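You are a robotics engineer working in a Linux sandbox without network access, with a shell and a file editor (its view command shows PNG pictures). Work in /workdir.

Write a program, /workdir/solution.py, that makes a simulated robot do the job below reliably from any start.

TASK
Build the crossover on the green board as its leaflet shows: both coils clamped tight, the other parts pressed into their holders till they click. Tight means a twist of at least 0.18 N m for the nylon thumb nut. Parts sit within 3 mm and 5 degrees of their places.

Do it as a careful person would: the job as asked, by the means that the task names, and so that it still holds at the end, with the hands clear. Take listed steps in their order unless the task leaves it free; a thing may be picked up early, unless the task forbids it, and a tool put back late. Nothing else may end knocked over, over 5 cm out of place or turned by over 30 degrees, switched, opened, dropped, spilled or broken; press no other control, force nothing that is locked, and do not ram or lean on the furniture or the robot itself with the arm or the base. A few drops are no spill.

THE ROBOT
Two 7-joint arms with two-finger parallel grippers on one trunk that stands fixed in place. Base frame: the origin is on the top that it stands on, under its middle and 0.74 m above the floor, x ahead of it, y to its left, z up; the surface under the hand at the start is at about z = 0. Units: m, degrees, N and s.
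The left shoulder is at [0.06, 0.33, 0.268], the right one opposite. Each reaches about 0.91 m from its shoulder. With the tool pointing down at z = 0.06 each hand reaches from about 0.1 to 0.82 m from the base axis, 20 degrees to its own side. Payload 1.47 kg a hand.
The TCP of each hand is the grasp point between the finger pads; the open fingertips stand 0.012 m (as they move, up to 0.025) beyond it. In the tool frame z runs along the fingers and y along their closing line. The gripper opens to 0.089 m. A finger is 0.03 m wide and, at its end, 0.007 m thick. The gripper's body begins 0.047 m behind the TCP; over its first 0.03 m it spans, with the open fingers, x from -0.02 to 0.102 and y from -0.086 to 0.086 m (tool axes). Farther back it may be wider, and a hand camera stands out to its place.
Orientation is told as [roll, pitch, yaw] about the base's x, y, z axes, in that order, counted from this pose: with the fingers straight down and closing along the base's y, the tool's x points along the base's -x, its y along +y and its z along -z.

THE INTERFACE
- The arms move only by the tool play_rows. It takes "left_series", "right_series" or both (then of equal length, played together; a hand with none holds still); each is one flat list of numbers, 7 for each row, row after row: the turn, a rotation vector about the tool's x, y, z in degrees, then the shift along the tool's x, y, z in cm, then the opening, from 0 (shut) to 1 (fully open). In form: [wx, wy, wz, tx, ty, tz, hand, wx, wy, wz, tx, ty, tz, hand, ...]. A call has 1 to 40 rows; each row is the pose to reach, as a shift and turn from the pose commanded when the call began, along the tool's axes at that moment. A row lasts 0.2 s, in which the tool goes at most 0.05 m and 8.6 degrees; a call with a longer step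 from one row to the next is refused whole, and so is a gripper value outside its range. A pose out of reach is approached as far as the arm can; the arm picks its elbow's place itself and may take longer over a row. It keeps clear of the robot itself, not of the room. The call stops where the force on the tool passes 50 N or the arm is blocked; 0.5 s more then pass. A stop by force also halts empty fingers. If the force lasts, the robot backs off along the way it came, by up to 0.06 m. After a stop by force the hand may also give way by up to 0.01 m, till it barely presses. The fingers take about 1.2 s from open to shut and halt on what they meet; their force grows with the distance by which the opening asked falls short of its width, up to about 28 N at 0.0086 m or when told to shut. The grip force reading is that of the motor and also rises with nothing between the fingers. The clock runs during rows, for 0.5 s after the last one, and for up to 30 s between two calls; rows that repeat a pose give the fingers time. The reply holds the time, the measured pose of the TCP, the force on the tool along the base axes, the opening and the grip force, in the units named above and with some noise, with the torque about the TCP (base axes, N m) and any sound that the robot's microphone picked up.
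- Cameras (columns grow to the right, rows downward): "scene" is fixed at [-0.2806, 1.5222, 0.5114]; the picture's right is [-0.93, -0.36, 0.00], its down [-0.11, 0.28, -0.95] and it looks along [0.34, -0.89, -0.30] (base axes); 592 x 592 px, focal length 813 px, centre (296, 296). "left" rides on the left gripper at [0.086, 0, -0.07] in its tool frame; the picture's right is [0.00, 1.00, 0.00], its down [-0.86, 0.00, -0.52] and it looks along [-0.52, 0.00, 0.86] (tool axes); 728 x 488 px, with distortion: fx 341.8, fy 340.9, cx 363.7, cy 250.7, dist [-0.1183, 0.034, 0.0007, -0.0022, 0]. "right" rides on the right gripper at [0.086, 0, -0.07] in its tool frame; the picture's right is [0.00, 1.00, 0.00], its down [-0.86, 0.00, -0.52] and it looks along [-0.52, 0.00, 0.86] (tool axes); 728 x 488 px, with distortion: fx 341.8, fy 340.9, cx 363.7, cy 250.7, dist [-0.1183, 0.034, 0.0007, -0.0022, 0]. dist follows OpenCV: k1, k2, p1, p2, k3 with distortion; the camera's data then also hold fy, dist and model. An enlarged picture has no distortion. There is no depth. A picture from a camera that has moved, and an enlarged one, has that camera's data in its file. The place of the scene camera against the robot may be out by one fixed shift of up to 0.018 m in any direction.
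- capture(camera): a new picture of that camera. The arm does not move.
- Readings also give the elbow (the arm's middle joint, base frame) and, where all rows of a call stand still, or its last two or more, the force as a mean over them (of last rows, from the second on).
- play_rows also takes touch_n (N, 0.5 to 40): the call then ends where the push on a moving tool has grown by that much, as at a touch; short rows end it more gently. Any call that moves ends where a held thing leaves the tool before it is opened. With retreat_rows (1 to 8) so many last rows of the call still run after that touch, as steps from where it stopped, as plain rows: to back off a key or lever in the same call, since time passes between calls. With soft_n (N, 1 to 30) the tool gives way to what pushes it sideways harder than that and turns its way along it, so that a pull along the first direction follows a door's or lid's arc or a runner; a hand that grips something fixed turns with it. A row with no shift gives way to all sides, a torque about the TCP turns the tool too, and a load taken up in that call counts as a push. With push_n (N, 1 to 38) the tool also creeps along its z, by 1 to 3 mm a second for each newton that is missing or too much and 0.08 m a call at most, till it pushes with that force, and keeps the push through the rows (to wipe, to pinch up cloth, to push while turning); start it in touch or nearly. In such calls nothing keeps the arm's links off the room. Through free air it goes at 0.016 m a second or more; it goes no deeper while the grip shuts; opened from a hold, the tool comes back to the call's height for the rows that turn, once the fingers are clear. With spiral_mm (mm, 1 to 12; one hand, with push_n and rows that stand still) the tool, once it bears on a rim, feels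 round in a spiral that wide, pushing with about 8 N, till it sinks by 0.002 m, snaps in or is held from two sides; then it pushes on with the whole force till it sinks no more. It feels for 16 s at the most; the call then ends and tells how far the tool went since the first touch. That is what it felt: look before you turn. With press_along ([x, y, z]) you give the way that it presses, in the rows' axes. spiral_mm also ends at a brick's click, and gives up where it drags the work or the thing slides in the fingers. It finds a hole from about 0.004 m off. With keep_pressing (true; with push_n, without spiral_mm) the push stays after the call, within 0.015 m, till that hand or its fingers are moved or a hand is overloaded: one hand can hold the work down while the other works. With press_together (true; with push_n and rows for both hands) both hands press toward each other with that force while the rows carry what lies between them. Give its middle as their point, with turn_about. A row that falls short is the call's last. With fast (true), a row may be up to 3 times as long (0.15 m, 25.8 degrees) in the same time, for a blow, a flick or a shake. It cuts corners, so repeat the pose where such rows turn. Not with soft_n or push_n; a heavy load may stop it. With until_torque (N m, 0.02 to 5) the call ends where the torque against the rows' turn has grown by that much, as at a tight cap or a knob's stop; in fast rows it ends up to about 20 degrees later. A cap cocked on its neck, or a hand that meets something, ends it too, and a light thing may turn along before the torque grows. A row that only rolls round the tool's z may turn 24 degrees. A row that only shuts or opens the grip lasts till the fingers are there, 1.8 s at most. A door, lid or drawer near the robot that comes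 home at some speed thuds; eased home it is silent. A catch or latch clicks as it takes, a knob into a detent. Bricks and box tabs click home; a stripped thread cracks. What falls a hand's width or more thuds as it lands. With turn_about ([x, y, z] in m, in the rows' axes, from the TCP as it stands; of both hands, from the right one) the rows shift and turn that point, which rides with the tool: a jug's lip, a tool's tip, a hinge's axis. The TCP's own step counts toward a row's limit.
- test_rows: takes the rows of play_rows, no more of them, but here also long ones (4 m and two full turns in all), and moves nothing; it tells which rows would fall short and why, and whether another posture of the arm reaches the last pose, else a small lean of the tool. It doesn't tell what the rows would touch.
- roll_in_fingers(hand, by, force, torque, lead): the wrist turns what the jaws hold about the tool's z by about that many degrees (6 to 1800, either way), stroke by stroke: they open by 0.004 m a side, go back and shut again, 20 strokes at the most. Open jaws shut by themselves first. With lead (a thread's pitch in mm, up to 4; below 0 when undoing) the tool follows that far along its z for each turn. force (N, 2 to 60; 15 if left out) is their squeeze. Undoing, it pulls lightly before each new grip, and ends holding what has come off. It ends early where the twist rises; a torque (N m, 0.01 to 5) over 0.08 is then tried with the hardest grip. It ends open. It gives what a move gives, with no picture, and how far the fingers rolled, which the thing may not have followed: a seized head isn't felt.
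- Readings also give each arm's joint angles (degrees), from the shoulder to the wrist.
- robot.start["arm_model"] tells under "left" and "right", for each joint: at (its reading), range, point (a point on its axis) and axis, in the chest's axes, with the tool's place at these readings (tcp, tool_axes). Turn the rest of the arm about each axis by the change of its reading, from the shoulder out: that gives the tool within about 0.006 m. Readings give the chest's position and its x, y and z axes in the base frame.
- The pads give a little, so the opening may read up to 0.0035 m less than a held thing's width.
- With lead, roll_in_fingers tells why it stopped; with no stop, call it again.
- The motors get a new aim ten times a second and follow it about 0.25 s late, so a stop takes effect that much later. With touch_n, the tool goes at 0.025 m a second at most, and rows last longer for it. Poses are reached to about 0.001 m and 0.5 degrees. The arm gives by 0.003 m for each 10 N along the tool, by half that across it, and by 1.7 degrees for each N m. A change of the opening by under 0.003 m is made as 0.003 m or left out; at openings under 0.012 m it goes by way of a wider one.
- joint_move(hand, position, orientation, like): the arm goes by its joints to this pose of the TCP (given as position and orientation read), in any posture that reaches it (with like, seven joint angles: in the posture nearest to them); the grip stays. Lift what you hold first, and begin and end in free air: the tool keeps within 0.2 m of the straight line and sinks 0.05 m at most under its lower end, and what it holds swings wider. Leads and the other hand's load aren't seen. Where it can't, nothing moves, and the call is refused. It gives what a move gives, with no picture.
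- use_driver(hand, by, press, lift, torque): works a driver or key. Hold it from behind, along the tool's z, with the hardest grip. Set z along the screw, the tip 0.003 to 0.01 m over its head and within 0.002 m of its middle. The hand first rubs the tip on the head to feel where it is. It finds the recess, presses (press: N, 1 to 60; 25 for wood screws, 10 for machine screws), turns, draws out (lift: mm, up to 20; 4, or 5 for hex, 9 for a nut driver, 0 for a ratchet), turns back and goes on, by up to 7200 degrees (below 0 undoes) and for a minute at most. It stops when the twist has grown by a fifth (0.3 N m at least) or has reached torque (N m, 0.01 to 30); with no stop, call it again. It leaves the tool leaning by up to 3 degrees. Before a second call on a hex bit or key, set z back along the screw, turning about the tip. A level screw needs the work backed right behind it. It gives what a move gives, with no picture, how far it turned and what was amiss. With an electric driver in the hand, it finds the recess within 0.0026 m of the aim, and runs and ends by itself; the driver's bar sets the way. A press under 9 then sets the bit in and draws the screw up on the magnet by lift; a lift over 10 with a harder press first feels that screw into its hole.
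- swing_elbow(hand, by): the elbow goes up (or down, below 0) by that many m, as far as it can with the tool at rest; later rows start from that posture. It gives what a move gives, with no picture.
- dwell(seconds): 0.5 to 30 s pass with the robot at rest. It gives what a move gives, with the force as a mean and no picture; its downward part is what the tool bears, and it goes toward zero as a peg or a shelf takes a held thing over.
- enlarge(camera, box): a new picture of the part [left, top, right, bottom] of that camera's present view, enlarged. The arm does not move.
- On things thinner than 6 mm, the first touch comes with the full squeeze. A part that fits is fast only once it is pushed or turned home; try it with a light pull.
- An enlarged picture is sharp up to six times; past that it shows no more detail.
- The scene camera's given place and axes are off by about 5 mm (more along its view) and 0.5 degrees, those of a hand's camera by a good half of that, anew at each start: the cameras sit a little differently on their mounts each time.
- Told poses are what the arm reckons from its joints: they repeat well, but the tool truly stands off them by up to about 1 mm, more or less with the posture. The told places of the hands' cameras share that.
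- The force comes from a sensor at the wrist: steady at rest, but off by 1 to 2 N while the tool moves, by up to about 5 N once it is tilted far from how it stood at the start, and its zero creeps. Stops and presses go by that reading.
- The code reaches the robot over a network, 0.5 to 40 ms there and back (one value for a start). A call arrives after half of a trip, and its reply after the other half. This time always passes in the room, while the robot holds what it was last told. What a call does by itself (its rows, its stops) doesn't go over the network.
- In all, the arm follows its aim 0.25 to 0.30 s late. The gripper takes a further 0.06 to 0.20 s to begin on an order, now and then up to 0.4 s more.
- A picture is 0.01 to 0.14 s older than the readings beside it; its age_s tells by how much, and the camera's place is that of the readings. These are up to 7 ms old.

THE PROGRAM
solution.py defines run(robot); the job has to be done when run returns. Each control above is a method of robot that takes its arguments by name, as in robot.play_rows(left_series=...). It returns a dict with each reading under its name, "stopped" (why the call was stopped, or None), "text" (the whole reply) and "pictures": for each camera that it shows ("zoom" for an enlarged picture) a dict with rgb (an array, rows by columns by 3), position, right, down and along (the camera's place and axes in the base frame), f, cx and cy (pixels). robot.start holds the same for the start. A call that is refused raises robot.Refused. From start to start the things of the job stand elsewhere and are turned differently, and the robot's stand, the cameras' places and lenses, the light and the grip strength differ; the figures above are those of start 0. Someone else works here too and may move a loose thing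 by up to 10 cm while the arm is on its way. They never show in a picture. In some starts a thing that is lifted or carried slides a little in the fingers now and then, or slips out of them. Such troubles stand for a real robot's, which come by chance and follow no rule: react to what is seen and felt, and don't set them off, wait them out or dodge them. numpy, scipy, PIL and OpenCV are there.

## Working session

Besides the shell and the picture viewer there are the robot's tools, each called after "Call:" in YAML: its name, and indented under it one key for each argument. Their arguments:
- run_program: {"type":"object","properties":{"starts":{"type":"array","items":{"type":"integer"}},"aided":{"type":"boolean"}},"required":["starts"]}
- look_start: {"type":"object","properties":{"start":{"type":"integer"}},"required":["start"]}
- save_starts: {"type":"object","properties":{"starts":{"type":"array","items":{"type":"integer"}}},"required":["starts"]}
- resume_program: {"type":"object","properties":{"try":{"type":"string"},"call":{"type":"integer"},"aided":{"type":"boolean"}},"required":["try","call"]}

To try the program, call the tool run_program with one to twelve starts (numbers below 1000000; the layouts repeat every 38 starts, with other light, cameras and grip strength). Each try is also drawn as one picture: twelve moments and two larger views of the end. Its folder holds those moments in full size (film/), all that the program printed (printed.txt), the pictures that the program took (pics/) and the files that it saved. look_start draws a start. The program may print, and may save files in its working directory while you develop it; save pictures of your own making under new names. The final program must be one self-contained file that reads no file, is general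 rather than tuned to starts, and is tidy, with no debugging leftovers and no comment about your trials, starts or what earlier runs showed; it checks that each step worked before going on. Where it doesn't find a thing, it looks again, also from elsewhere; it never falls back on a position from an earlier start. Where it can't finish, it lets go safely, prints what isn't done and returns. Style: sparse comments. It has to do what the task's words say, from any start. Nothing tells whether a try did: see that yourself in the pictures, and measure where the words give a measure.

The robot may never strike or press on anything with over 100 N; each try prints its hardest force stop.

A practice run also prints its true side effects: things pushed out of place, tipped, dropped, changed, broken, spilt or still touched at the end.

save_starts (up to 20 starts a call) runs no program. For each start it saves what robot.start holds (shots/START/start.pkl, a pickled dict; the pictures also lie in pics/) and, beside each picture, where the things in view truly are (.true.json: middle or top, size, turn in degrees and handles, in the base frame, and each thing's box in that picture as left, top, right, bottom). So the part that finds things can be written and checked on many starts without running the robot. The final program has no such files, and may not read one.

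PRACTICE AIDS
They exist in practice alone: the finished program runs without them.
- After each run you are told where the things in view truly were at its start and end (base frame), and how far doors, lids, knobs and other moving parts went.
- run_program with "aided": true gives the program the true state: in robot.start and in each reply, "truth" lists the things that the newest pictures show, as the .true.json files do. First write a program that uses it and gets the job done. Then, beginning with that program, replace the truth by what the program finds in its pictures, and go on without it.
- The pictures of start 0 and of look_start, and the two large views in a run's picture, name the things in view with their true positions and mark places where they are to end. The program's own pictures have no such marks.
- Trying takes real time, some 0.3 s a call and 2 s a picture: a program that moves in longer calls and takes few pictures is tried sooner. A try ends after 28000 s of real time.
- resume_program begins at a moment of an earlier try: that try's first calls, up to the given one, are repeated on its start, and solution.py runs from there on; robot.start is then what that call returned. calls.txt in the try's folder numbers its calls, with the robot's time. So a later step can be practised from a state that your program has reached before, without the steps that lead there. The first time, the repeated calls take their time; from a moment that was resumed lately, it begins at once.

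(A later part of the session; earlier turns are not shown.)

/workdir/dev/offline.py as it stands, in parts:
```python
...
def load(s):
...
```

```bash
cd /workdir && cat src/g_build.py dev/aided.py dev/log.py dev/truth.py dev/lib.py
```

```text
# ---------------------------------------------------------------- doing the job

class Builder(Watcher):
    def holder(self):
        return next((arm for arm in self.arms if arm.load), None)

    def fit(self, step):
        """Brings a part to its place, one move at a time from however things stand."""
        self.barred, misses = [], 0
        for _ in range(MOVES_PER_STEP):
            try:
                arm, seaters = self.holder(), self.seaters(step)
                if not arm:
                    self.pick(step, seaters)
                    misses = 0
                    continue
                way = self.seating(arm, arm.hold, step) if misses < 2 and held_from_above(step.kind, arm.hold) else None
                holds = [hold for hold in taker_holds(step.kind, arm.hold, self.lean) if misses < 2
                         and self.seating(self.other(arm), hold, step)]
                if way:
                    return self.seat(way, step)
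                if holds:
                    self.hand_over(arm, holds, step)
                else:
                    self.lay_down(arm, seaters)
            except Trouble as trouble:
                print(f'{step.label}: {trouble}')
                misses += 1
        raise Stuck(f'the {step.kind.name} could not be brought to {step.label}')

    def choose(self, step, seaters):
        things = self.candidates(step.kind)
        picks = [(self.onward_picks(thing, [thing.pose], seaters)[0], thing) for thing in things]
        picks = [pair for pair in picks if pair[0]]
        if picks:
            return min(picks, key=lambda pair: pair[0].way.cost)
        for thing in things:
            pick = self.relay_pick(thing, seaters)
            if pick:
                return pick, thing
        for thing in things:
            thing.lost = True
        raise Trouble(f'no way to take hold of the {step.kind.name}')

    def pick(self, step, seaters):
        for _ in range(8):
            (way, hold), thing = self.choose(step, seaters)
            arm, width = way.arm, grip_width(step.kind, hold)
            self.hover(way)
            self.grip(arm, width + PLAY)
            self.sight(arm, thing)
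            goal = self.regrasp(thing, way.goal, hold)
            if goal is not None:
                if self.can_descend(arm, goal, thing):
                    break
                self.barred.append((arm, goal))
        else:
            raise Trouble(f'the {step.kind.name} is not where it can be taken')
        above = shift((way.hover - way.goal)[:3, 3]) @ goal
        self.move_freely(arm, above)
        self.move(arm, goal, step=0.005, touch_n=5)
        if np.linalg.norm((arm.tool - goal)[:3, 3]) > 3 * MM:
            self.barred.append((arm, goal))
            self.move_freely(arm, above)
            raise Trouble('the hand met something on its way down')
        tool = goal @ shift((inverse(goal) @ arm.tool)[:3, 3] * (1, 0, 1))
        self.grip(arm, 0)
        part = squared(step.kind, goal @ inverse(hold), tool[:3, 1], arm.width)
        if part is None:
            self.grip(arm, max(arm.width, width) + PLAY)
            self.move_freely(arm, above)
            raise Trouble(f'the fingers did not close on the {step.kind.name}')
        arm.load, arm.hold = thing, plain_hold(step.kind, inverse(part) @ tool)
        self.move_freely(arm, above)

    def lay_down(self, arm, seaters):
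        thing = arm.load
        self.inspect(arm)
        way = self.laying(arm, thing, arm.hold, seaters) or self.laying(arm, thing, arm.hold, None)
        if not way:
            raise Stuck(f'there is no room to lay the {thing.kind.name} down')
        self.hover(way)
        self.move_freely(arm, shift(0.03 * Z) @ way.goal)
        self.move(arm, shift(-0.01 * Z) @ way.goal, step=0.003, touch_n=3)
        self.release(arm, PLAY)
        thing.pose = settled(thing.kind, thing.pose, 0)
        self.move_freely(arm, way.hover)

    def release(self, arm, play):
        thing, arm.load = arm.load, None
        thing.pose = arm.tool @ inverse(arm.hold)
        self.grip(arm, arm.width + play)

    def hand_over(self, giver, holds, step):
        thing, taker = giver.load, self.other(giver)
        offer, (way, hold) = self.exchange(giver, holds)
        self.hover(offer)
        self.grip(taker, thing.kind.size[1] + PLAY)
        self.hover(way)
        part = self.inspect_offer(giver, taker)
        holds = [fresh for fresh in taker_holds(thing.kind, giver.hold, self.lean) if np.allclose(fresh[:3, :3], hold[:3, :3])]
        if not holds:
            raise Trouble(f'the {thing.kind.name} has slid in the fingers')
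        goal = part @ holds[0]
        above = goal @ shift(-np.linalg.norm((way.hover - way.goal)[:3, 3]) * Z)
        self.move_freely(taker, above)
        self.move(taker, goal, step=0.005, touch_n=4)
        hold = holds[0] @ shift((inverse(goal) @ taker.tool)[:3, 3] * (1, 0, 1))
        if hold[2, 3] - holds[0][2, 3] < 3 * MM:
            self.grip(taker, 0)
        self.check_load(giver)
        if abs(taker.width - thing.kind.size[1]) > 4 * MM:
            self.grip(taker, max(taker.width, thing.kind.size[1]) + PLAY)
            self.move_freely(taker, above)
            raise Trouble(f'the {taker.name} hand did not get hold of the {thing.kind.name}')
        self.release(giver, PLAY)
        taker.load, taker.hold = thing, hold
        self.move_freely(giver, giver.aim @ shift(-0.06 * Z))

    def seat(self, way, step):
        arm, thing, kind = way.arm, way.arm.load, step.kind
        self.hover(way)
        self.inspect(arm, over_board=True)
        if not held_from_above(kind, arm.hold):
            raise Trouble(f'the {kind.name} has slid in the fingers')
        goals = [seat_pose(self.board, step) @ spin @ arm.hold for spin in spins(kind)]
        goal = max(goals, key=lambda goal: goal[:3, 0] @ arm.tool[:3, 0])
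        above = shift((way.hover - way.goal)[:3, 3]) @ goal
        entry = RIM_HEIGHT.get(kind.shape, STUD_OVER_COIL + kind.size[2] * (kind is not NUT))
        self.move_freely(arm, shift((entry + 0.012) * Z) @ goal)
        self.move(arm, shift(-3 * MM * Z) @ goal, step=0.002, touch_n=4)
        settle = self.screw_down if kind is NUT else self.slip_on if kind.shape == 'disc' else self.press_in
        try:
            settle(arm, goal, entry)
        except Trouble:
            self.move(arm, above)
            raise
        if arm.load:
            self.release(arm, 0.008)
        thing.pose, thing.seated = seat_pose(self.board, step), True
        self.move(arm, shift((above[2, 3] - arm.aim[2, 3]) * Z) @ arm.aim)

    def feel_in(self, arm, goal, entry):
        if height_over(arm, goal) > entry - MM:
            self.press(arm, 9, pause=2, spiral_mm=4)

    def slip_on(self, arm, goal, entry):
        self.feel_in(arm, goal, entry)
        if height_over(arm, goal) > 1.5 * MM:
            self.move(arm, shift(-(height_over(arm, goal) + 3 * MM) * Z) @ arm.aim, step=0.003, touch_n=9)
        if height_over(arm, goal) > 2.5 * MM:
            raise Trouble('the coil does not go over its stud')

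    def screw_down(self, arm, goal, entry):
        self.feel_in(arm, goal, entry)
        if height_over(arm, goal) > entry - MM:
            raise Trouble('the nut does not find its stud')
        nut, arm.load = arm.load, None
        for _ in range(5):
            reply = self.call('roll_in_fingers', hand=arm.name, by=1800, force=15, torque=NUT_TORQUE, lead=1.0)
            arm.aim, arm.opening = arm.tool, arm.width
            if 'torque asked' in (reply['stopped'] or ''):
                return
            if 'nothing' in (reply['stopped'] or ''):
                break
        self.grip(arm, NUT.size[0] + PLAY)
        nut.pose, nut.lost = arm.tool @ inverse(arm.hold), True
        raise Trouble('the nut does not get tight')

    def press_in(self, arm, goal, entry):
        for force in (10, 20, 30):
            reply = self.press(arm, force)
            if 'snap' in reply['text']:
                return
            if force == 10 and height_over(arm, goal) > entry - MM:
                if 'snap' in self.press(arm, 20, pause=2, spiral_mm=4)['text']:
                    return
        raise Trouble('the part does not click home')


def height_over(arm, goal):
    return arm.tool[2, 3] - goal[2, 3]


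def run(robot):
    builder, left = Builder(robot), list(STEPS)
    try:
        builder.survey()
        while left:
            builder.fit(left[0])
            left.pop(0)
    except (Stuck, Trouble) as why:
        print(f'Stopped: {why}. Not done:', ', '.join(f'{step.kind.name} at {step.label}' for step in left))
    for arm in builder.arms:
        try:
            builder.park(arm)
        except Trouble as why:
            print(why)

class Watcher(Planner):
    def pic(self, arm, tag, box=None, **more):
        return keep(self, arm, self.robot.enlarge(camera=arm.name, box=box) if box else self.robot.capture(camera=arm.name), tag, **more)

    def bare_table(self):
        return np.array([(x, y, 0) for x in np.arange(.12, .5, .02) for y in np.arange(-.33, .4, .02) + self.board[1, 3]])

    def survey(self):
        pickle.dump({k: v for k, v in self.robot.start.items() if k != 'pictures'}, open('start.pkl', 'wb'))
        seen = []
        for arm in self.arms:
            self.move(arm, shift((0.36 - arm.tool[2, 3]) * Z) @ arm.aim)
        for arm in self.arms:
            s = arm.side
            for x, y, yaw in ((.3, .2, 0), (.28, .3, -90), (.44, .25, 180), (.22, .1, 180), (.44, .58, 180), (.2, .6, 180), (.28, .45, 90)):
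                way = self.best_way(arm, [downward((x, y * s, .36), (yaw + d) * s) for d in ((0, 15, -15) if yaw == 0 else (0,))], OPEN, 0)
                if not way: print('no view', arm.name, x, y, yaw); continue
                self.hover(way)
                for t in self.pic(arm, 'survey'):
                    if not any(o['name'] == t['name'] and np.allclose(o['centre'], t['centre'], atol=.005) for o in seen): seen.append(t)
        self.floor = 0; json.dump(seen, open('seen.json', 'w'))
        for t in seen:
            if kind_of(t): self.things.append(Thing(kind_of(t), pose_of(t)))
            if t['name'] == 'crossover board': self.board = shift((*t['centre'][:2], BOARD_TOP))
            if t['name'] == 'crossover leaflet': self.scenery += leaflet_solids(leaflet_of(t))
            elif t['name'] != 'crossover board' and not kind_of(t): self.scenery.append(block(shift(t['centre']) @ turn(t['yaw'] * Z), t['size']))
        for arm in self.arms[::-1]:
            to = unit((arm.base - self.board[:3, 3]) * (1, 1, 0))
            for yaw in (90, 180, -90):
                for d in (0, .04, .08, .12, .16, -.04, -.08):
                    way = self.best_way(arm, [downward(self.board[:3, 3] + to * d + .16 * Z, yaw)], OPEN, 0)
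                    if way and way.cost < 1.6: break
                if not way: print('no board view', arm.name, yaw); continue
                self.hover(way); self.pic(arm, 'board')

    def true_one(self, tr, thing, where):
        others = [t for t in self.things if t is not thing and t.kind is thing.kind]
        c = [t for t in tr if kind_of(t) is thing.kind and all(np.linalg.norm(o.pose[:3, 3] - t['centre']) > .008 for o in others)]
        return min(c, key=lambda t: np.linalg.norm(where - t['centre']), default=None)

    def candidates(self, kind):
        for thing in self.things:
            if thing.lost and thing.kind is kind:
                for k, p in enumerate([thing.pose[:3, 3], (.3, .2), (.3, -.2), (.3, .5), (.3, -.5), (.2, 0)]):
                    ways = [self.best_way(arm, [downward((*p[:2], .3), y) for y in range(0, 360, 45)], OPEN, 0) for arm in self.arms]
                    way = min(filter(None, ways), key=lambda w: w.cost, default=None)
                    if not way: continue
                    self.hover(way); self.grip(way.arm, OPEN)
                    t = self.true_one(self.pic(way.arm, 'search', kind=kind.name), thing, thing.pose[:3, 3])
                    if t: say('   FOUND', t, 'lost at', thing.pose[:3, 3] * 1000); thing.pose, thing.lost = pose_near(t, thing), False; break
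                else: raise Stuck('lost')
        return [t for t in self.things if t.kind is kind and not t.seated]

    def sight(self, arm, thing):
        t = self.true_one(self.pic(arm, 'sight', kind=thing.kind.name, guess=thing.pose), thing, thing.pose[:3, 3])
        self.pic(arm, 'sightzoom', [274, 160, 454, 340], kind=thing.kind.name, guess=thing.pose)
        if not t: thing.lost = True; raise Trouble('not seen')
        if np.linalg.norm(thing.pose[:3, 3] - t['centre']) > .004: say('   MOVED', thing.pose[:3, 3] * 1000, t)
        thing.pose = pose_near(t, thing)

    def held(self, arm, tr):
        P = arm.tool @ inverse(arm.hold); t = self.true_one(tr, arm.load, P[:3, 3])
        if not t: say('   not seen in hand'); return
        d = (t['centre'] - P[:3, 3]) @ arm.tool[:3, :3]
        say('   inhand', arm.load.kind.name, d * 1000, 'tilt', t['tilt'], 'exp %.0f' % np.degrees(np.arccos(np.clip(P[2, 2], -1, 1))), 'SLID' if np.linalg.norm(d) > .0025 else '')
        if np.linalg.norm(d) > .0015: arm.hold = arm.hold @ shift(-d * (1, 0, 1))

    def inspect(self, arm, over_board=False):
        m = dict(kind=arm.load.kind.name, guess=arm.tool @ inverse(arm.hold), board=self.board)
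        tr = self.pic(arm, 'seat' if over_board else 'held', **m)
        if over_board: self.pic(arm, 'seatzoom', [244, 190, 484, 430], **m)
        self.held(arm, tr)

    def inspect_offer(self, giver, taker):
        m = dict(kind=giver.load.kind.name, guess=giver.tool @ inverse(giver.hold))
        self.pic(giver, 'giver', **m)
        self.held(giver, self.pic(taker, 'taker', **m))
        return giver.tool @ inverse(giver.hold)


def pose_near(t, thing):
    P = pose_of(t)
    if thing.kind.shape == 'can' and 60 < t['tilt'] < 120 and P[:3, 2] @ thing.pose[:3, 2] < -.7: P = pose_of(dict(t, yaw=t['yaw'] + 180))
    return P

import pickle, json, time, os
LOG = open('log.txt', 'w', buffering=1)
def say(*a): print(*a, file=LOG)
np.set_printoptions(precision=1, suppress=True, linewidth=200)
_call = Mover.call
def logged_call(self, control, **k):
    r = _call(self, control, **k)
    if control in ('capture', 'enlarge'): return r
    h = k.get('hand') or ('left' if 'left_series' in k else 'right'); a = self.arms[h == 'right']
    ex = [l for l in r['text'].split('\n') if not l.startswith(('t:', 'left_', 'right_', 'chest', 'left joints allow', 'right joints allow', 'stops so far'))]
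    say('%6.1f' % r['t'], control[:5], h[0], {x: v for x, v in k.items() if x in ('touch_n', 'push_n', 'spiral_mm', 'by', 'soft_n')} or '', a.tool[:3, 3] * 1000, 'F', a.force, 'w%.1f' % (a.width * 1000), 'g%.0f' % r[h + '_grip_force'], np.degrees(a.joints).round().astype(int).tolist() if control[0] == 'j' else '', ' | '.join(ex)[:260])
    return r
Mover.call = logged_call
NPIC = [0]
def keep(self, arm, r, tag, **more):
    os.makedirs('data', exist_ok=True); tr = r.get('truth')
    if isinstance(tr, dict): tr = tr['things']
    pickle.dump(dict(pic=list(r['pictures'].values())[0], arm=arm.name, tool=arm.tool, tag=tag, joints=[a.joints for a in self.arms], widths=[a.width for a in self.arms], tools=[a.tool for a in self.arms], holds=[a.hold if a.load else None for a in self.arms], truth=tr, **more), open('data/%03d_%s.pkl' % (NPIC[0], tag), 'wb'))
    say('   pic', NPIC[0], tag); NPIC[0] += 1
    return tr


def kind_of(t):
    for k in {s.kind for s in STEPS}:
        if np.allclose(k.size, t['size'], atol=1e-4) and t['name'].split()[-1] in ('coil', 'nut', 'resistor', 'plug', 'capacitor'):
            return k


def pose_of(t):
    P = shift(t['centre']) @ turn(t['yaw'] * Z)
    if kind_of(t).shape == 'disc' and not 20 < t['tilt'] < 160:
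        return P
    return P @ turn(t['tilt'] * X)


def leaflet_of(t):
    return shift((*t['centre'][:2], 0)) @ turn((t['yaw'] + 90) * Z) @ shift(-0.0965 * X)

# offline access to the program's sources
import os;os.environ['OMP_NUM_THREADS']='1';os.environ['OPENBLAS_NUM_THREADS']='1'
import sys,pickle,time,json,types,glob
sys.path.insert(0,'/workdir')
for _f in ('src/a_head.py','src/b_arm.py','src/c_vision.py','src/d_motion.py','src/e_plan.py','dev/truth.py'):
    if os.path.exists('/workdir/'+_f): exec(compile(open('/workdir/'+_f).read(),'/workdir/'+_f,'exec'))
from vl import show
np.set_printoptions(precision=3,suppress=True,linewidth=170)
def ld(f): return pickle.load(open(f,'rb'))
def proj(p,T,P):
    q=placed(inverse(T),P); x=q[...,0]/q[...,2]; y=q[...,1]/q[...,2]
    if 'dist' in p:
        k1,k2,p1,p2,k3=p['dist']; r=x*x+y*y; s=1+r*(k1+r*(k2+r*k3))
        x,y=x*s+2*p1*x*y+p2*(r+2*x*x),y*s+p1*(r+2*y*y)+2*p2*x*y
    return np.stack([p['f']*x+p['cx'],p.get('fy',p['f'])*y+p['cy']],-1),q[...,2]
def wire(S):
    h=S.half
    if S.round:
        a=np.linspace(0,2*np.pi,25);L=[np.c_[h[0]*np.cos(a),h[0]*np.sin(a),a*0+z] for z in(-h[2],h[2])]
        L+=[np.linspace((h[0]*c,h[0]*s,-h[2]),(h[0]*c,h[0]*s,h[2]),12) for c,s in((1,0),(0,1),(-1,0),(0,-1))]
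    else:
        L=[]
        for ax in range(3):
            for s,t in product((1,-1),(1,-1)):
                a=np.roll([1,s,t],ax)*h;b=np.roll([-1,s,t],ax)*h;L.append(np.linspace(a,b,10))
    return [placed(S.pose,l) for l in L]
def draw(im,p,T,lines,col=(255,0,0)):
    for l in lines:
        uv,z=proj(p,T,l);ok=(z>.03)&(abs(uv-364).max(1)<700)
        for a,b,o in zip(uv,uv[1:],ok&np.roll(ok,-1)):
            if o: cv2.line(im,tuple((a*16).astype(int)),tuple((b*16).astype(int)),col,1,cv2.LINE_AA,4)
def ortho(p,T,c,half,z,res):
    xs=c[0]+np.arange(half[0],-half[0],-res); ys=c[1]+np.arange(half[1],-half[1],-res)
    A,B=np.meshgrid(xs,ys,indexing='ij'); uv,d=proj(p,T,np.stack([A,B,A*0+z],-1)); uv[d<.02]=-9
    return cv2.remap(p['rgb'],*uv.astype(np.float32).transpose(2,0,1),cv2.INTER_LINEAR)
INDEX=ld('/workdir/dev/index.pkl')
STARTS=sorted({i[0].split('/')[3] for i in INDEX},key=lambda s:int(s.split('start')[1]))
def files(run,*tags,arm=None,kind=None): return [i[0] for i in INDEX if f'/{run}/' in i[0] and i[1] in tags and arm in(None,i[3]) and kind in(None,i[2])]
def arms_of(run):
    st=ld(f'/workdir/runs/{run}/start.pkl'); A=[Arm(n,st) for n in('left','right')]
    f=f'/workdir/runs/{run}/calib.pkl'
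    if os.path.exists(f):
        for a,c in zip(A,ld(f)): a.__dict__.update(c)
    return A
def view_of(d,A):
    for a,q,w,t in zip(A,d['joints'],d['widths'],d['tools']): a.joints,a.width,a.tool=q,w,t
    v=View(d['pic'],A[d['arm']=='right'],A); v.d=d; return v
def seen_of(run): return json.load(open(f'/workdir/runs/{run}/seen.json'))
def true_board(run): return shift((*[t for t in seen_of(run) if t['name']=='crossover board'][0]['centre'][:2],BOARD_TOP))
def rgb(v): return np.clip(np.exp(v.tones)-12,0,255).astype(np.uint8)
def paint(im,v,edges,col=(255,0,0),k=1):
    for a,b in (v.project(edges)*k+(k-1)/2).clip(-3000,3000): cv2.line(im,tuple((a*16).astype(int)),tuple((b*16).astype(int)),col,1,cv2.LINE_AA,4)
    return im
KINDS={s.kind.name:s.kind for s in STEPS}
```

View /workdir/start0/pics/000_scene.png

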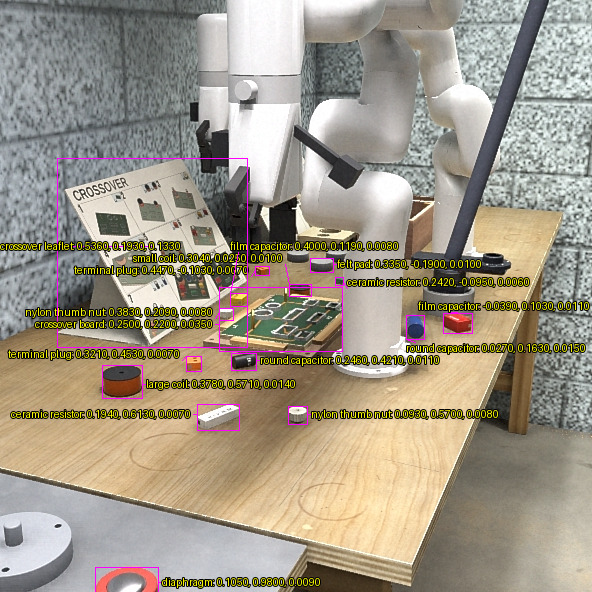

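```bash
cd /workdir && ls /tmp/*.py; cat /tmp/t4.py; echo ------; cat /tmp/t10.py; echo -----; ls runs/021_start8/data | head -40; ls runs; df -h /workdir | tail -1
```

```text
/tmp/a.py
/tmp/c.py
/tmp/c_vision_v1.py
/tmp/cal.py
/tmp/d.py
/tmp/h.py
/tmp/h1.py
/tmp/h2.py
/tmp/h3.py
/tmp/h4.py
/tmp/h5.py
/tmp/h6.py
/tmp/o.py
/tmp/t.py
/tmp/t1.py
/tmp/t10.py
/tmp/t11.py
/tmp/t2.py
/tmp/t3.py
/tmp/t4.py
/tmp/t5.py
/tmp/t6.py
/tmp/t7.py
/tmp/t8.py
/tmp/t9.py
exec(open('/workdir/dev/lib.py').read())
R=ld('/tmp/disc0.pkl')+ld('/tmp/disc1.pkl')
for k in KINDS:
    T=[o for o in R if o[1]==k and o[2]]; F=[o for o in R if o[1]==k and not o[2]]
    a=np.array([o[3:9] for o in T])
    print(k,len(T),len(F),'err max %.1f mis max %.1f n min %d; q'%(a[:,0].max(),a[:,1].max(),a[:,2].min()),np.percentile(a[:,4],[0,10,50,100]).round(2),'c',np.percentile(a[:,5],[0,10,50,100]).round(2))
    for o in sorted(F,key=lambda o:-o[7]*o[8])[:5]: print('     ',o[0][4:],'err %.0f mis %.1f n %d W %d q %.2f c %.2f'%o[3:9],o[9][:3,3],o[9][2,:3].round(),o[10]['name'] if o[3]<15 else '')
------
exec(open('/workdir/dev/lib.py').read())
np.set_printoptions(precision=1)
R=ld('/tmp/sz0.pkl')+ld('/tmp/sz1.pkl')
for k in KINDS:
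    r=[o for o in R if o[1]==k]; e=np.array([o[2] for o in r])
    print(k,len(r),'mean',e.mean(0),'sd',e.std(0),'max',abs(e).max(0),'q',np.percentile([o[4]*100 for o in r],[0,10,50]),'c',np.percentile([o[5]*100 for o in r],[0,10,50]),'tb',np.percentile([o[10]*100 for o in r],[0,10,50]),'noblob',sum(len(o[9])==1 or max(f[1] for f in o[9][1:])<o[4]-.08 for o in r))
    if KINDS[k].shape!='disc': print('    margins',np.sort([o[6]*np.sign(o[3]-.9) for o in r]).round().astype(int).tolist())
ims=[];names=[]
for o in R:
    kind=KINDS[o[1]]
    if np.linalg.norm(o[2])>2.6 or o[4]<.35 or (kind.shape!='disc' and (o[6]<4.5 or o[3]<.9)):
        v=view_of(ld(o[0]),arms_of(o[0].split('/')[3])); c=v.project(o[7][:3,3])
        im=cv2.resize(rgb(v),None,fx=2,fy=2,interpolation=cv2.INTER_CUBIC)
        paint(im,v,part_edges(kind,o[7],v.eye,True)[::2],k=2)
        paint(im,v,placed(o[7],np.array([[(0,0,.55),(0,0,.8)]])*kind.size),(0,255,0),k=2)
        ims.append(cv2.getRectSubPix(im,(190,190),(float(2*c[0]),float(2*c[1])))); names.append('%s e%.0f q%.0f m%.0f'%(o[0].split('/')[3][9:]+'/'+o[0].split('/')[-1][:3],np.linalg.norm(o[2]),o[4]*100,o[6]))
print(len(ims)); show(ims,'view/a.jpg',10,names,1900)
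-----
000_survey.pkl
001_survey.pkl
002_survey.pkl
003_survey.pkl
004_survey.pkl
005_survey.pkl
006_survey.pkl
007_survey.pkl
008_survey.pkl
009_survey.pkl
010_survey.pkl
011_survey.pkl
012_survey.pkl
013_survey.pkl
014_board.pkl
015_board.pkl
016_board.pkl
017_board.pkl
018_board.pkl
019_board.pkl
020_sight.pkl
021_sightzoom.pkl
022_seat.pkl
023_seatzoom.pkl
024_sight.pkl
025_sightzoom.pkl
026_sight.pkl
027_sightzoom.pkl
028_seat.pkl
029_seatzoom.pkl
030_seat.pkl
031_seatzoom.pkl
032_sight.pkl
033_sightzoom.pkl
034_seat.pkl
035_seatzoom.pkl
036_sight.pkl
037_sightzoom.pkl
038_held.pkl
039_sight.pkl
002_start1
004_start1
005_start1
006_start1
007_start1
008_start1
009_start1
010_start1
010_start2
010_start5
011_start1
012_start38
012_start39
012_start40
012_start41
012_start42
012_start43
012_start44
012_start45
012_start46
012_start47
012_start48
012_start49
013_start1
014_start1
015_start1
016_start1
017_start1
018_start1
019_start1
019_start2
020_start1
021_start0
021_start10
021_start11
021_start12
021_start2
021_start3
021_start4
021_start5
021_start6
021_start7
021_start8
021_start9
022_start8
023_start0
/dev/vda        252G  4.5G   77G   6% /
```

```bash
cd /workdir && cat /tmp/t3.py; echo ------; cat /tmp/t9.py; echo -----; cat /tmp/cal.py; echo ----; cat /tmp/t1.py; echo; echo ----; cat /tmp/t2.py; echo ---; cat /tmp/h6.py; cat dev/offline.py; ls dev/layouts | head -50
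```

```text
exec(open('/workdir/dev/lib.py').read())
def disc(run):
    A=arms_of(run); V=[view_of(ld(f),A) for f in files(run,'survey')]
    B=true_board(run); S=seen_of(run)
    foot=leaflet_of([t for t in S if t['name']=='crossover leaflet'][0])
    solids=board_solids(B)[:1]+leaflet_solids(foot)
    T=[t for t in S if kind_of(t)]
    t0=time.time()
    for v in V: v.edges; v.light
    t1=time.time()
    out=[]
    for kind in KINDS.values():
        G=sorted([g for v in V for g in guesses(v,kind,solids)],key=lambda g:g[0])
        done=[]
        for mis,P in G:
            if any(np.linalg.norm(P[:3,3]-Q[:3,3])<.012 and abs(abs(P[2,:3])@abs(Q[2,:3]))>.9 for Q in done): continue
            done.append(P)
            n=sum(np.linalg.norm(P[:3,3]-Q[:3,3])<.012 and abs(abs(P[2,:3])@abs(Q[2,:3]))>.9 for _,Q in G)
            W=[v for v in V if shows(v,kind,P,leaflet_solids(foot))]
            W=sorted(W,key=lambda v:np.linalg.norm(v.eye-P[:3,3]))[:4]
            if not W: continue
            M,q,c=fit_part(W,kind,P,.004,10)
            t=min(T,key=lambda t:np.linalg.norm(M[:3,3]-t['centre'])); e=np.linalg.norm(M[:3,3]-t['centre'])
            right=kind_of(t) is kind and e<.01 and abs(M[2,:3])@abs(pose_of(t)[2,:3])>.9
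            out.append((run,kind.name,right,e*1000,mis*1000,n,len(W),q,c,M,t))
    print(run,'prep %.1f fit %.1f'%(t1-t0,time.time()-t1),len(out),'missing',[(t['name'],t['centre']) for t in T if not any(o[2] and o[-1] is t for o in out)])
    return out
R=[]
for run in STARTS[int(sys.argv[1])::2]: R+=disc(run)
pickle.dump(R,open(f'/tmp/disc{sys.argv[1]}.pkl','wb'))
------
exec(open('/workdir/dev/lib.py').read())
rng=np.random.default_rng(1); R=[]
for run in STARTS[int(sys.argv[1])::2]:
    A=arms_of(run); B=true_board(run); sol=board_solids(B)[:1]
    for f in files(run,'sight'):
        d=ld(f); kind=KINDS[d['kind']]; v=view_of(d,A)
        t=min([t for t in d['truth'] if kind_of(t) is kind],key=lambda t:np.linalg.norm(d['guess'][:3,3]-t['centre']),default=None)
        if not t or not shows(v,kind,pose_of(t)) or t['centre'][2]>.03: continue
        T=pose_of(t); P=shift((*rng.normal(0,.0015,2),0))@shift(T[:3,3])@turn(rng.normal(0,3)*Z)@shift(-T[:3,3])@T
        G=[g for _,g in guesses(v,kind,sol) if np.linalg.norm((g-T)[:3,3])<.03]
        F=[fit_resting([v],kind,p) for p in [P]+G]
        M,q,c,tb=max(F,key=lambda f:f[1]+.2*f[2])
        M,m=directed([v],kind,M)
        R.append((f,kind.name,(M-T)[:3,3]@v.tool[:3,:3]*1000,M[:3,2]@T[:3,2] if kind is not PLUG else min(M[:3,2]@T[:3,2],M[:3,1]@T[:3,1]),q,c,m,M,t,F,tb))
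pickle.dump(R,open(f'/tmp/sz{sys.argv[1]}.pkl','wb'))
-----
exec(open('/workdir/dev/lib.py').read())
for run in STARTS[:int(sys.argv[1])]:
    A=arms_of(run); B0=true_board(run); out=[]
    for arm in A:
        arm.mount=CAMERA_MOUNT; t=time.time()
        V=[view_of(ld(f),A) for f in files(run,'board',arm=arm.name)]
        B=B0@shift((.002,-.002,0))
        for k in (1,.4):
            (m,c),q=align([(v,in_sight(v,board_edges(B,v.eye)),[B,v.camera]) for v in V],k*np.array([(.003,.003,0,0,0,.5),(.002,.002,.002,.3,.3,.3)]),0.0,240,26)
            B=B@m; arm.mount=arm.mount@inverse(c)
        E=inverse(CAMERA_MOUNT)@arm.mount
        print(run[4:],arm.name[0],len(V),'q%.2f'%q,'board',((B-B0)[:2,3]*1000).round(1),rotation_of(B)[2].round(2),'mount',(E[:3,3]*1000).round(1),rotation_of(E).round(2),'%.1fs'%(time.time()-t))
        out.append(dict(mount=arm.mount))
    pickle.dump(out,open(f'runs/{run}/calib.pkl','wb'))
show([paint(rgb(v),v,in_sight(v,board_edges(B,v.eye)))//(2-v.shown[...,None]) for v in V[:2]],cols=2)
----
exec(open('/workdir/dev/lib.py').read())
from collections import Counter
print(Counter(i[1] for i in INDEX))
ims=[];names=[]
for k in KINDS:
    fs=[i[0] for i in INDEX if i[1]=='sightzoom' and i[2]==k]
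    for f in fs[1:40:11][:3]:
        d=ld(f); ims.append(d['pic']['rgb']); names.append(f.split('/')[3][4:]+' '+f.split('/')[-1][:3])
show(ims,'view/a.jpg',6,names,1900)

----
exec(open('/workdir/dev/lib.py').read())
run=sys.argv[1]
A=arms_of(run); V=[view_of(ld(f),A) for f in files(run,'survey')]
show([rgb(v) for v in V],'view/a.jpg',4,None,2000)
---
exec(open('/workdir/dev/lib.py').read())
np.set_printoptions(precision=1,floatmode='fixed',sign=' ')
R=ld('/tmp/h0.pkl')+ld('/tmp/h1.pkl'); E={}
for o in R:
    if o['tag']!='taker' and np.linalg.norm(o['rot'])>.1 or 3<o['t']['tilt']<177 and o['tag']in('seat','giver'): print(o['f'].split('/')[3][9:]+'/'+o['f'].split('/')[-1][:-4],o['kind'],o['rot'],o['t']['tilt'],'%.0f'%o['tilt'])
for g,t in zip(R,R[1:]):
    if g['tag']=='giver' and t['tag']=='taker':
        A=arms_of(g['f'].split('/')[3]); dg,dt=ld(g['f']),ld(t['f'])
        eg=(dg['tool']@A[dg['arm']=='right'].mount)[:3,3]; et=(dt['tool']@A[dt['arm']=='right'].mount)[:3,3]
        p=nearest_on_ray(et,t['M'][:3,3],eg,g['M'][:3,3]); q=nearest_on_ray(eg,g['M'][:3,3],et,t['M'][:3,3])
        E.setdefault(g['kind'],[]).append(np.r_[(p-t['t']['centre'])@dg['tool'][:3,:3],(q-t['t']['centre'])@dg['tool'][:3,:3]]*1000)
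for k,e in E.items(): print(k,np.mean(e,0),np.std(e,0),np.abs(e).max(0))
# offline planner check on all layouts (kinematics only)
import sys,pickle,time,json,types
sys.path.insert(0,'/workdir')
src=''.join(open('/workdir/src/'+f).read() for f in('a_head.py','b_arm.py','c_vision.py','d_motion.py','e_plan.py'))
exec(src)
exec(open('/workdir/dev/truth.py').read())
np.set_printoptions(precision=3,suppress=True,linewidth=150)
class P(Planner):
    def bare_table(s):
        g=np.array([(x,y,0) for x in np.arange(.12,.5,.02) for y in np.arange(-.33,.4,.02)+s.board[1,3]]);return g
def load(s):
    st=pickle.load(open(f'/workdir/shots/{s}/start.pkl','rb'));c=P(types.SimpleNamespace(start=st));c.floor=0
    th=json.load(open(f'/workdir/dev/layouts/{s}.json'))
    for t in th:
        k=kind_of(t)
        if k: c.things.append(Thing(k,pose_of(t)))
        if t['name']=='crossover board': c.board=shift((*t['centre'][:2],BOARD_TOP))
        if t['name']=='crossover leaflet': c.scenery=leaflet_solids(leaflet_of(t))
    for a in c.arms:a.joints=a.rest
    return c
def rt(c,a,q):
    for k in range(3):
        try: return c.route(a,q,k>0)
        except NoWay:
            if k==2: raise
def go(c,way):
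    o=c.other(way.arm);n=0
    if not o.load and abs(o.joints-o.rest).max()>.15: n+=len(c.route(o,o.rest,False));o.joints=o.rest
    r=rt(c,way.arm,way.joints);way.arm.joints=way.joints;return '+'*(len(r)-1)+('F' if abs(way.joints[4])>2.1 else '')
if __name__=='__main__':
  for s in map(int,sys.argv[1:]):
    c=load(s);out=[];t0=time.process_time()
    if c.board is None: print(s,'no board');continue
    for step in STEPS:
        S=c.seaters(step);o=step.label+':'
        ts=[t for t in c.things if t.kind is step.kind and not t.seated]
        if not ts: out.append(o+'missing');continue
        if not S: out.append(o+'NOSEAT');continue
        try:
          for it in range(3):
            ps=[(c.onward_picks(t,[t.pose],S)[0],t) for t in ts];ps=[p for p in ps if p[0]]
            pick,t=min(ps,key=lambda p:p[0].way.cost) if ps else (c.relay_pick(ts[0],S),ts[0])
            if not pick: o+='NOPICK%s'%t.pose[:2,3];break
            a=pick.way.arm;o+=a.name[0]+go(c,pick.way);a.load,a.hold=t,pick.hold
            if not ps:
                w=c.laying(a,t,a.hold,S);o+='~%d'%np.degrees(np.arccos(-pick.way.goal[2,2]-1e-9))+go(c,w);t.pose=w.goal@inverse(a.hold);a.load=None;continue
            if a.hold[2,2]>-.9:
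                b=c.other(a);H=[h for h in taker_holds(t.kind,a.hold,c.lean) if c.seating(b,h,step)]
                off,tk=c.exchange(a,H);o+='x'*(1+[p[2] for p in EXCHANGE_PLACES].index(round((off.goal@inverse(a.hold))[2,3],2)))+go(c,off)+go(c,tk.way);b.load,b.hold=t,tk.hold;a.load=None
                b.joints=b.follow(tk.way.goal[None],b.joints[None])[0][0];a.joints=a.follow((off.goal@shift(-.06*Z))[None],a.joints[None])[0][0];a=b
            o+='s'+go(c,c.seating(a,a.hold,step));a.load=None;t.seated=True;t.pose=seat_pose(c.board,step);break
        except Trouble as e:
            o+='!'+str(e)
            for a in c.arms:a.load=None;a.joints=a.rest
        out.append(o)
    print(s,'%.0fs'%(time.process_time()-t0),' '.join(out),flush=True)
0.json
1.json
10.json
11.json
12.json
13.json
14.json
15.json
16.json
17.json
18.json
19.json
2.json
20.json
21.json
22.json
23.json
24.json
25.json
26.json
27.json
28.json
29.json
3.json
30.json
31.json
32.json
33.json
34.json
35.json
36.json
37.json
4.json
5.json
6.json
7.json
8.json
9.json
```

```bash
cd /workdir && python3 - <<'E'
import json,glob
for s in range(38):
    T=json.load(open(f'dev/layouts/{s}.json'))
    b=[t for t in T if t['name']=='crossover board']
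    print(s,[round(x,3) for x in b[0]['centre'][:2]] if b else None,end=' | ')
print()
for r in ('021_start8','021_start0','021_start11','021_start3'):
    T=json.load(open(f'runs/{r}/seen.json'))
    b=[t for t in T if t['name']=='crossover board'][0]['centre']
    print(r,b)
    for t in T:
        if t['name'].split()[-1] not in ('coil','nut','resistor','plug','capacitor'): print('   ',t['name'],[round(t['centre'][0]-b[0],3),round(t['centre'][1]-b[1],3),t['centre'][2]],t['size'],t['yaw'])
E
python3 /tmp/t2.py 021_start0
```

```text
0 [0.25, 0.22] | 1 [0.3, -0.03] | 2 [0.3, -0.13] | 3 [0.3, -0.23] | 4 [0.3, -0.03] | 5 [0.3, -0.13] | 6 [0.3, -0.03] | 7 [0.3, -0.18] | 8 [0.3, -0.13] | 9 [0.3, 0.37] | 10 [0.3, -0.03] | 11 [0.2, -0.08] | 12 [0.3, -0.13] | 13 [0.3, -0.13] | 14 [0.3, -0.13] | 15 [0.3, -0.03] | 16 [0.3, 0.02] | 17 [0.3, -0.08] | 18 [0.3, -0.08] | 19 [0.3, 0.07] | 20 [0.3, 0.07] | 21 [0.3, -0.08] | 22 [0.3, -0.18] | 23 [0.3, -0.13] | 24 [0.3, 0.17] | 25 [0.3, -0.13] | 26 [0.3, -0.13] | 27 [0.3, -0.13] | 28 None | 29 [0.3, -0.03] | 30 [0.25, -0.18] | 31 None | 32 [0.3, -0.03] | 33 [0.3, -0.08] | 34 [0.3, -0.08] | 35 [0.3, 0.27] | 36 [0.3, -0.23] | 37 None | 
021_start8 [0.3, -0.13, 0.035]
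    window brace [-0.061, -0.455, 0.047] [0.103, 0.009, 0.076] -90.0
    window brace [-0.009, -0.455, 0.047] [0.103, 0.009, 0.076] -90.0
    brace rack [-0.035, -0.455, 0.014] [0.13, 0.1, 0.027] -90.0
    felt pad [0.085, -0.41, 0.01] [0.054, 0.054, 0.02] 90.0
    horn driver leaflet [0.213, 0.95, 0.133] [0.42, 0.193, 0.265] -90.0
    driver cover [-0.01, 0.755, 0.022] [0.112, 0.112, 0.044] -90.0
    diaphragm [-0.145, 0.76, 0.009] [0.058, 0.058, 0.018] 90.0
    crossover board [0.0, 0.0, 0.035] [0.25, 0.16, 0.046] -90.0
    crossover leaflet [0.297, -0.049, 0.133] [0.42, 0.193, 0.265] -89.0
    felt pad [0.165, -0.465, 0.01] [0.054, 0.054, 0.02] 90.0
    felt pad [0.08, -0.505, 0.01] [0.054, 0.054, 0.02] 90.0
021_start0 [0.25, 0.22, 0.035]
    crossover board [0.0, 0.0, 0.035] [0.25, 0.16, 0.046] -90.0
    crossover leaflet [0.286, -0.027, 0.133] [0.42, 0.193, 0.265] -88.0
    small speaker cabinet [-0.02, -0.73, 0.05] [0.32, 0.14, 0.1] -90.0
    small baffle [0.15, -0.73, 0.028] [0.304, 0.124, 0.012] -90.0
    baffle rest [0.15, -0.73, 0.011] [0.096, 0.11, 0.022] -90.0
    window brace [-0.009, -0.455, 0.047] [0.103, 0.009, 0.076] -90.0
    window brace [-0.061, -0.455, 0.047] [0.103, 0.009, 0.076] -90.0
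    felt pad [0.085, -0.41, 0.01] [0.054, 0.054, 0.02] 90.0
    felt pad [0.08, -0.505, 0.01] [0.054, 0.054, 0.02] 90.0
    brace rack [-0.035, -0.455, 0.014] [0.13, 0.1, 0.027] -90.0
    felt pad [0.165, -0.465, 0.01] [0.054, 0.054, 0.02] 90.0
    speaker leaflet [0.334, -0.73, 0.133] [0.42, 0.193, 0.265] -90.0
    brass thumb screw [0.098, -0.97, 0.024] [0.022, 0.022, 0.032] 90.0
    cone driver [-0.065, -0.965, 0.023] [0.06, 0.06, 0.045] 90.0
021_start11 [0.2, -0.08, 0.035]
    window brace [-0.009, -0.455, 0.047] [0.103, 0.009, 0.076] -90.0
    felt pad [0.08, -0.505, 0.01] [0.054, 0.054, 0.02] 90.0
    felt pad [0.085, -0.41, 0.01] [0.054, 0.054, 0.02] 90.0
    brace rack [-0.035, -0.455, 0.014] [0.13, 0.1, 0.027] -90.0
    felt pad [0.165, -0.465, 0.01] [0.054, 0.054, 0.02] 90.0
    crossover leaflet [0.298, 0.016, 0.133] [0.42, 0.193, 0.265] -93.0
    window brace [-0.061, -0.455, 0.047] [0.103, 0.009, 0.076] -90.0
    crossover board [0.0, 0.0, 0.035] [0.25, 0.16, 0.046] -90.0
    horn driver leaflet [0.214, 0.95, 0.133] [0.42, 0.193, 0.265] -90.0
    driver cover [-0.01, 0.755, 0.022] [0.112, 0.112, 0.044] -90.0
    diaphragm [-0.145, 0.76, 0.009] [0.058, 0.058, 0.018] 90.0
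    speaker leaflet [0.334, -0.73, 0.133] [0.42, 0.193, 0.265] -90.0
021_start3 [0.3, -0.23, 0.035]
    window brace [-0.061, -0.455, 0.047] [0.103, 0.009, 0.076] -90.0
    window brace [-0.009, -0.455, 0.047] [0.103, 0.009, 0.076] -90.0
    felt pad [0.085, -0.41, 0.01] [0.054, 0.054, 0.02] 90.0
    driver cover [-0.01, 0.755, 0.022] [0.112, 0.112, 0.044] -90.0
    brace rack [-0.035, -0.455, 0.014] [0.13, 0.1, 0.027] -90.0
    horn driver leaflet [0.213, 0.95, 0.133] [0.42, 0.193, 0.265] -90.0
    horn driver [-0.06, 0.95, 0.062] [0.176, 0.176, 0.123] -90.0
    diaphragm [-0.145, 0.76, 0.009] [0.058, 0.058, 0.018] 90.0
    crossover board [0.0, 0.0, 0.035] [0.25, 0.16, 0.046] -90.0
    crossover leaflet [0.298, -0.032, 0.133] [0.42, 0.193, 0.265] -96.0
    felt pad [0.165, -0.465, 0.01] [0.054, 0.054, 0.02] 90.0
```

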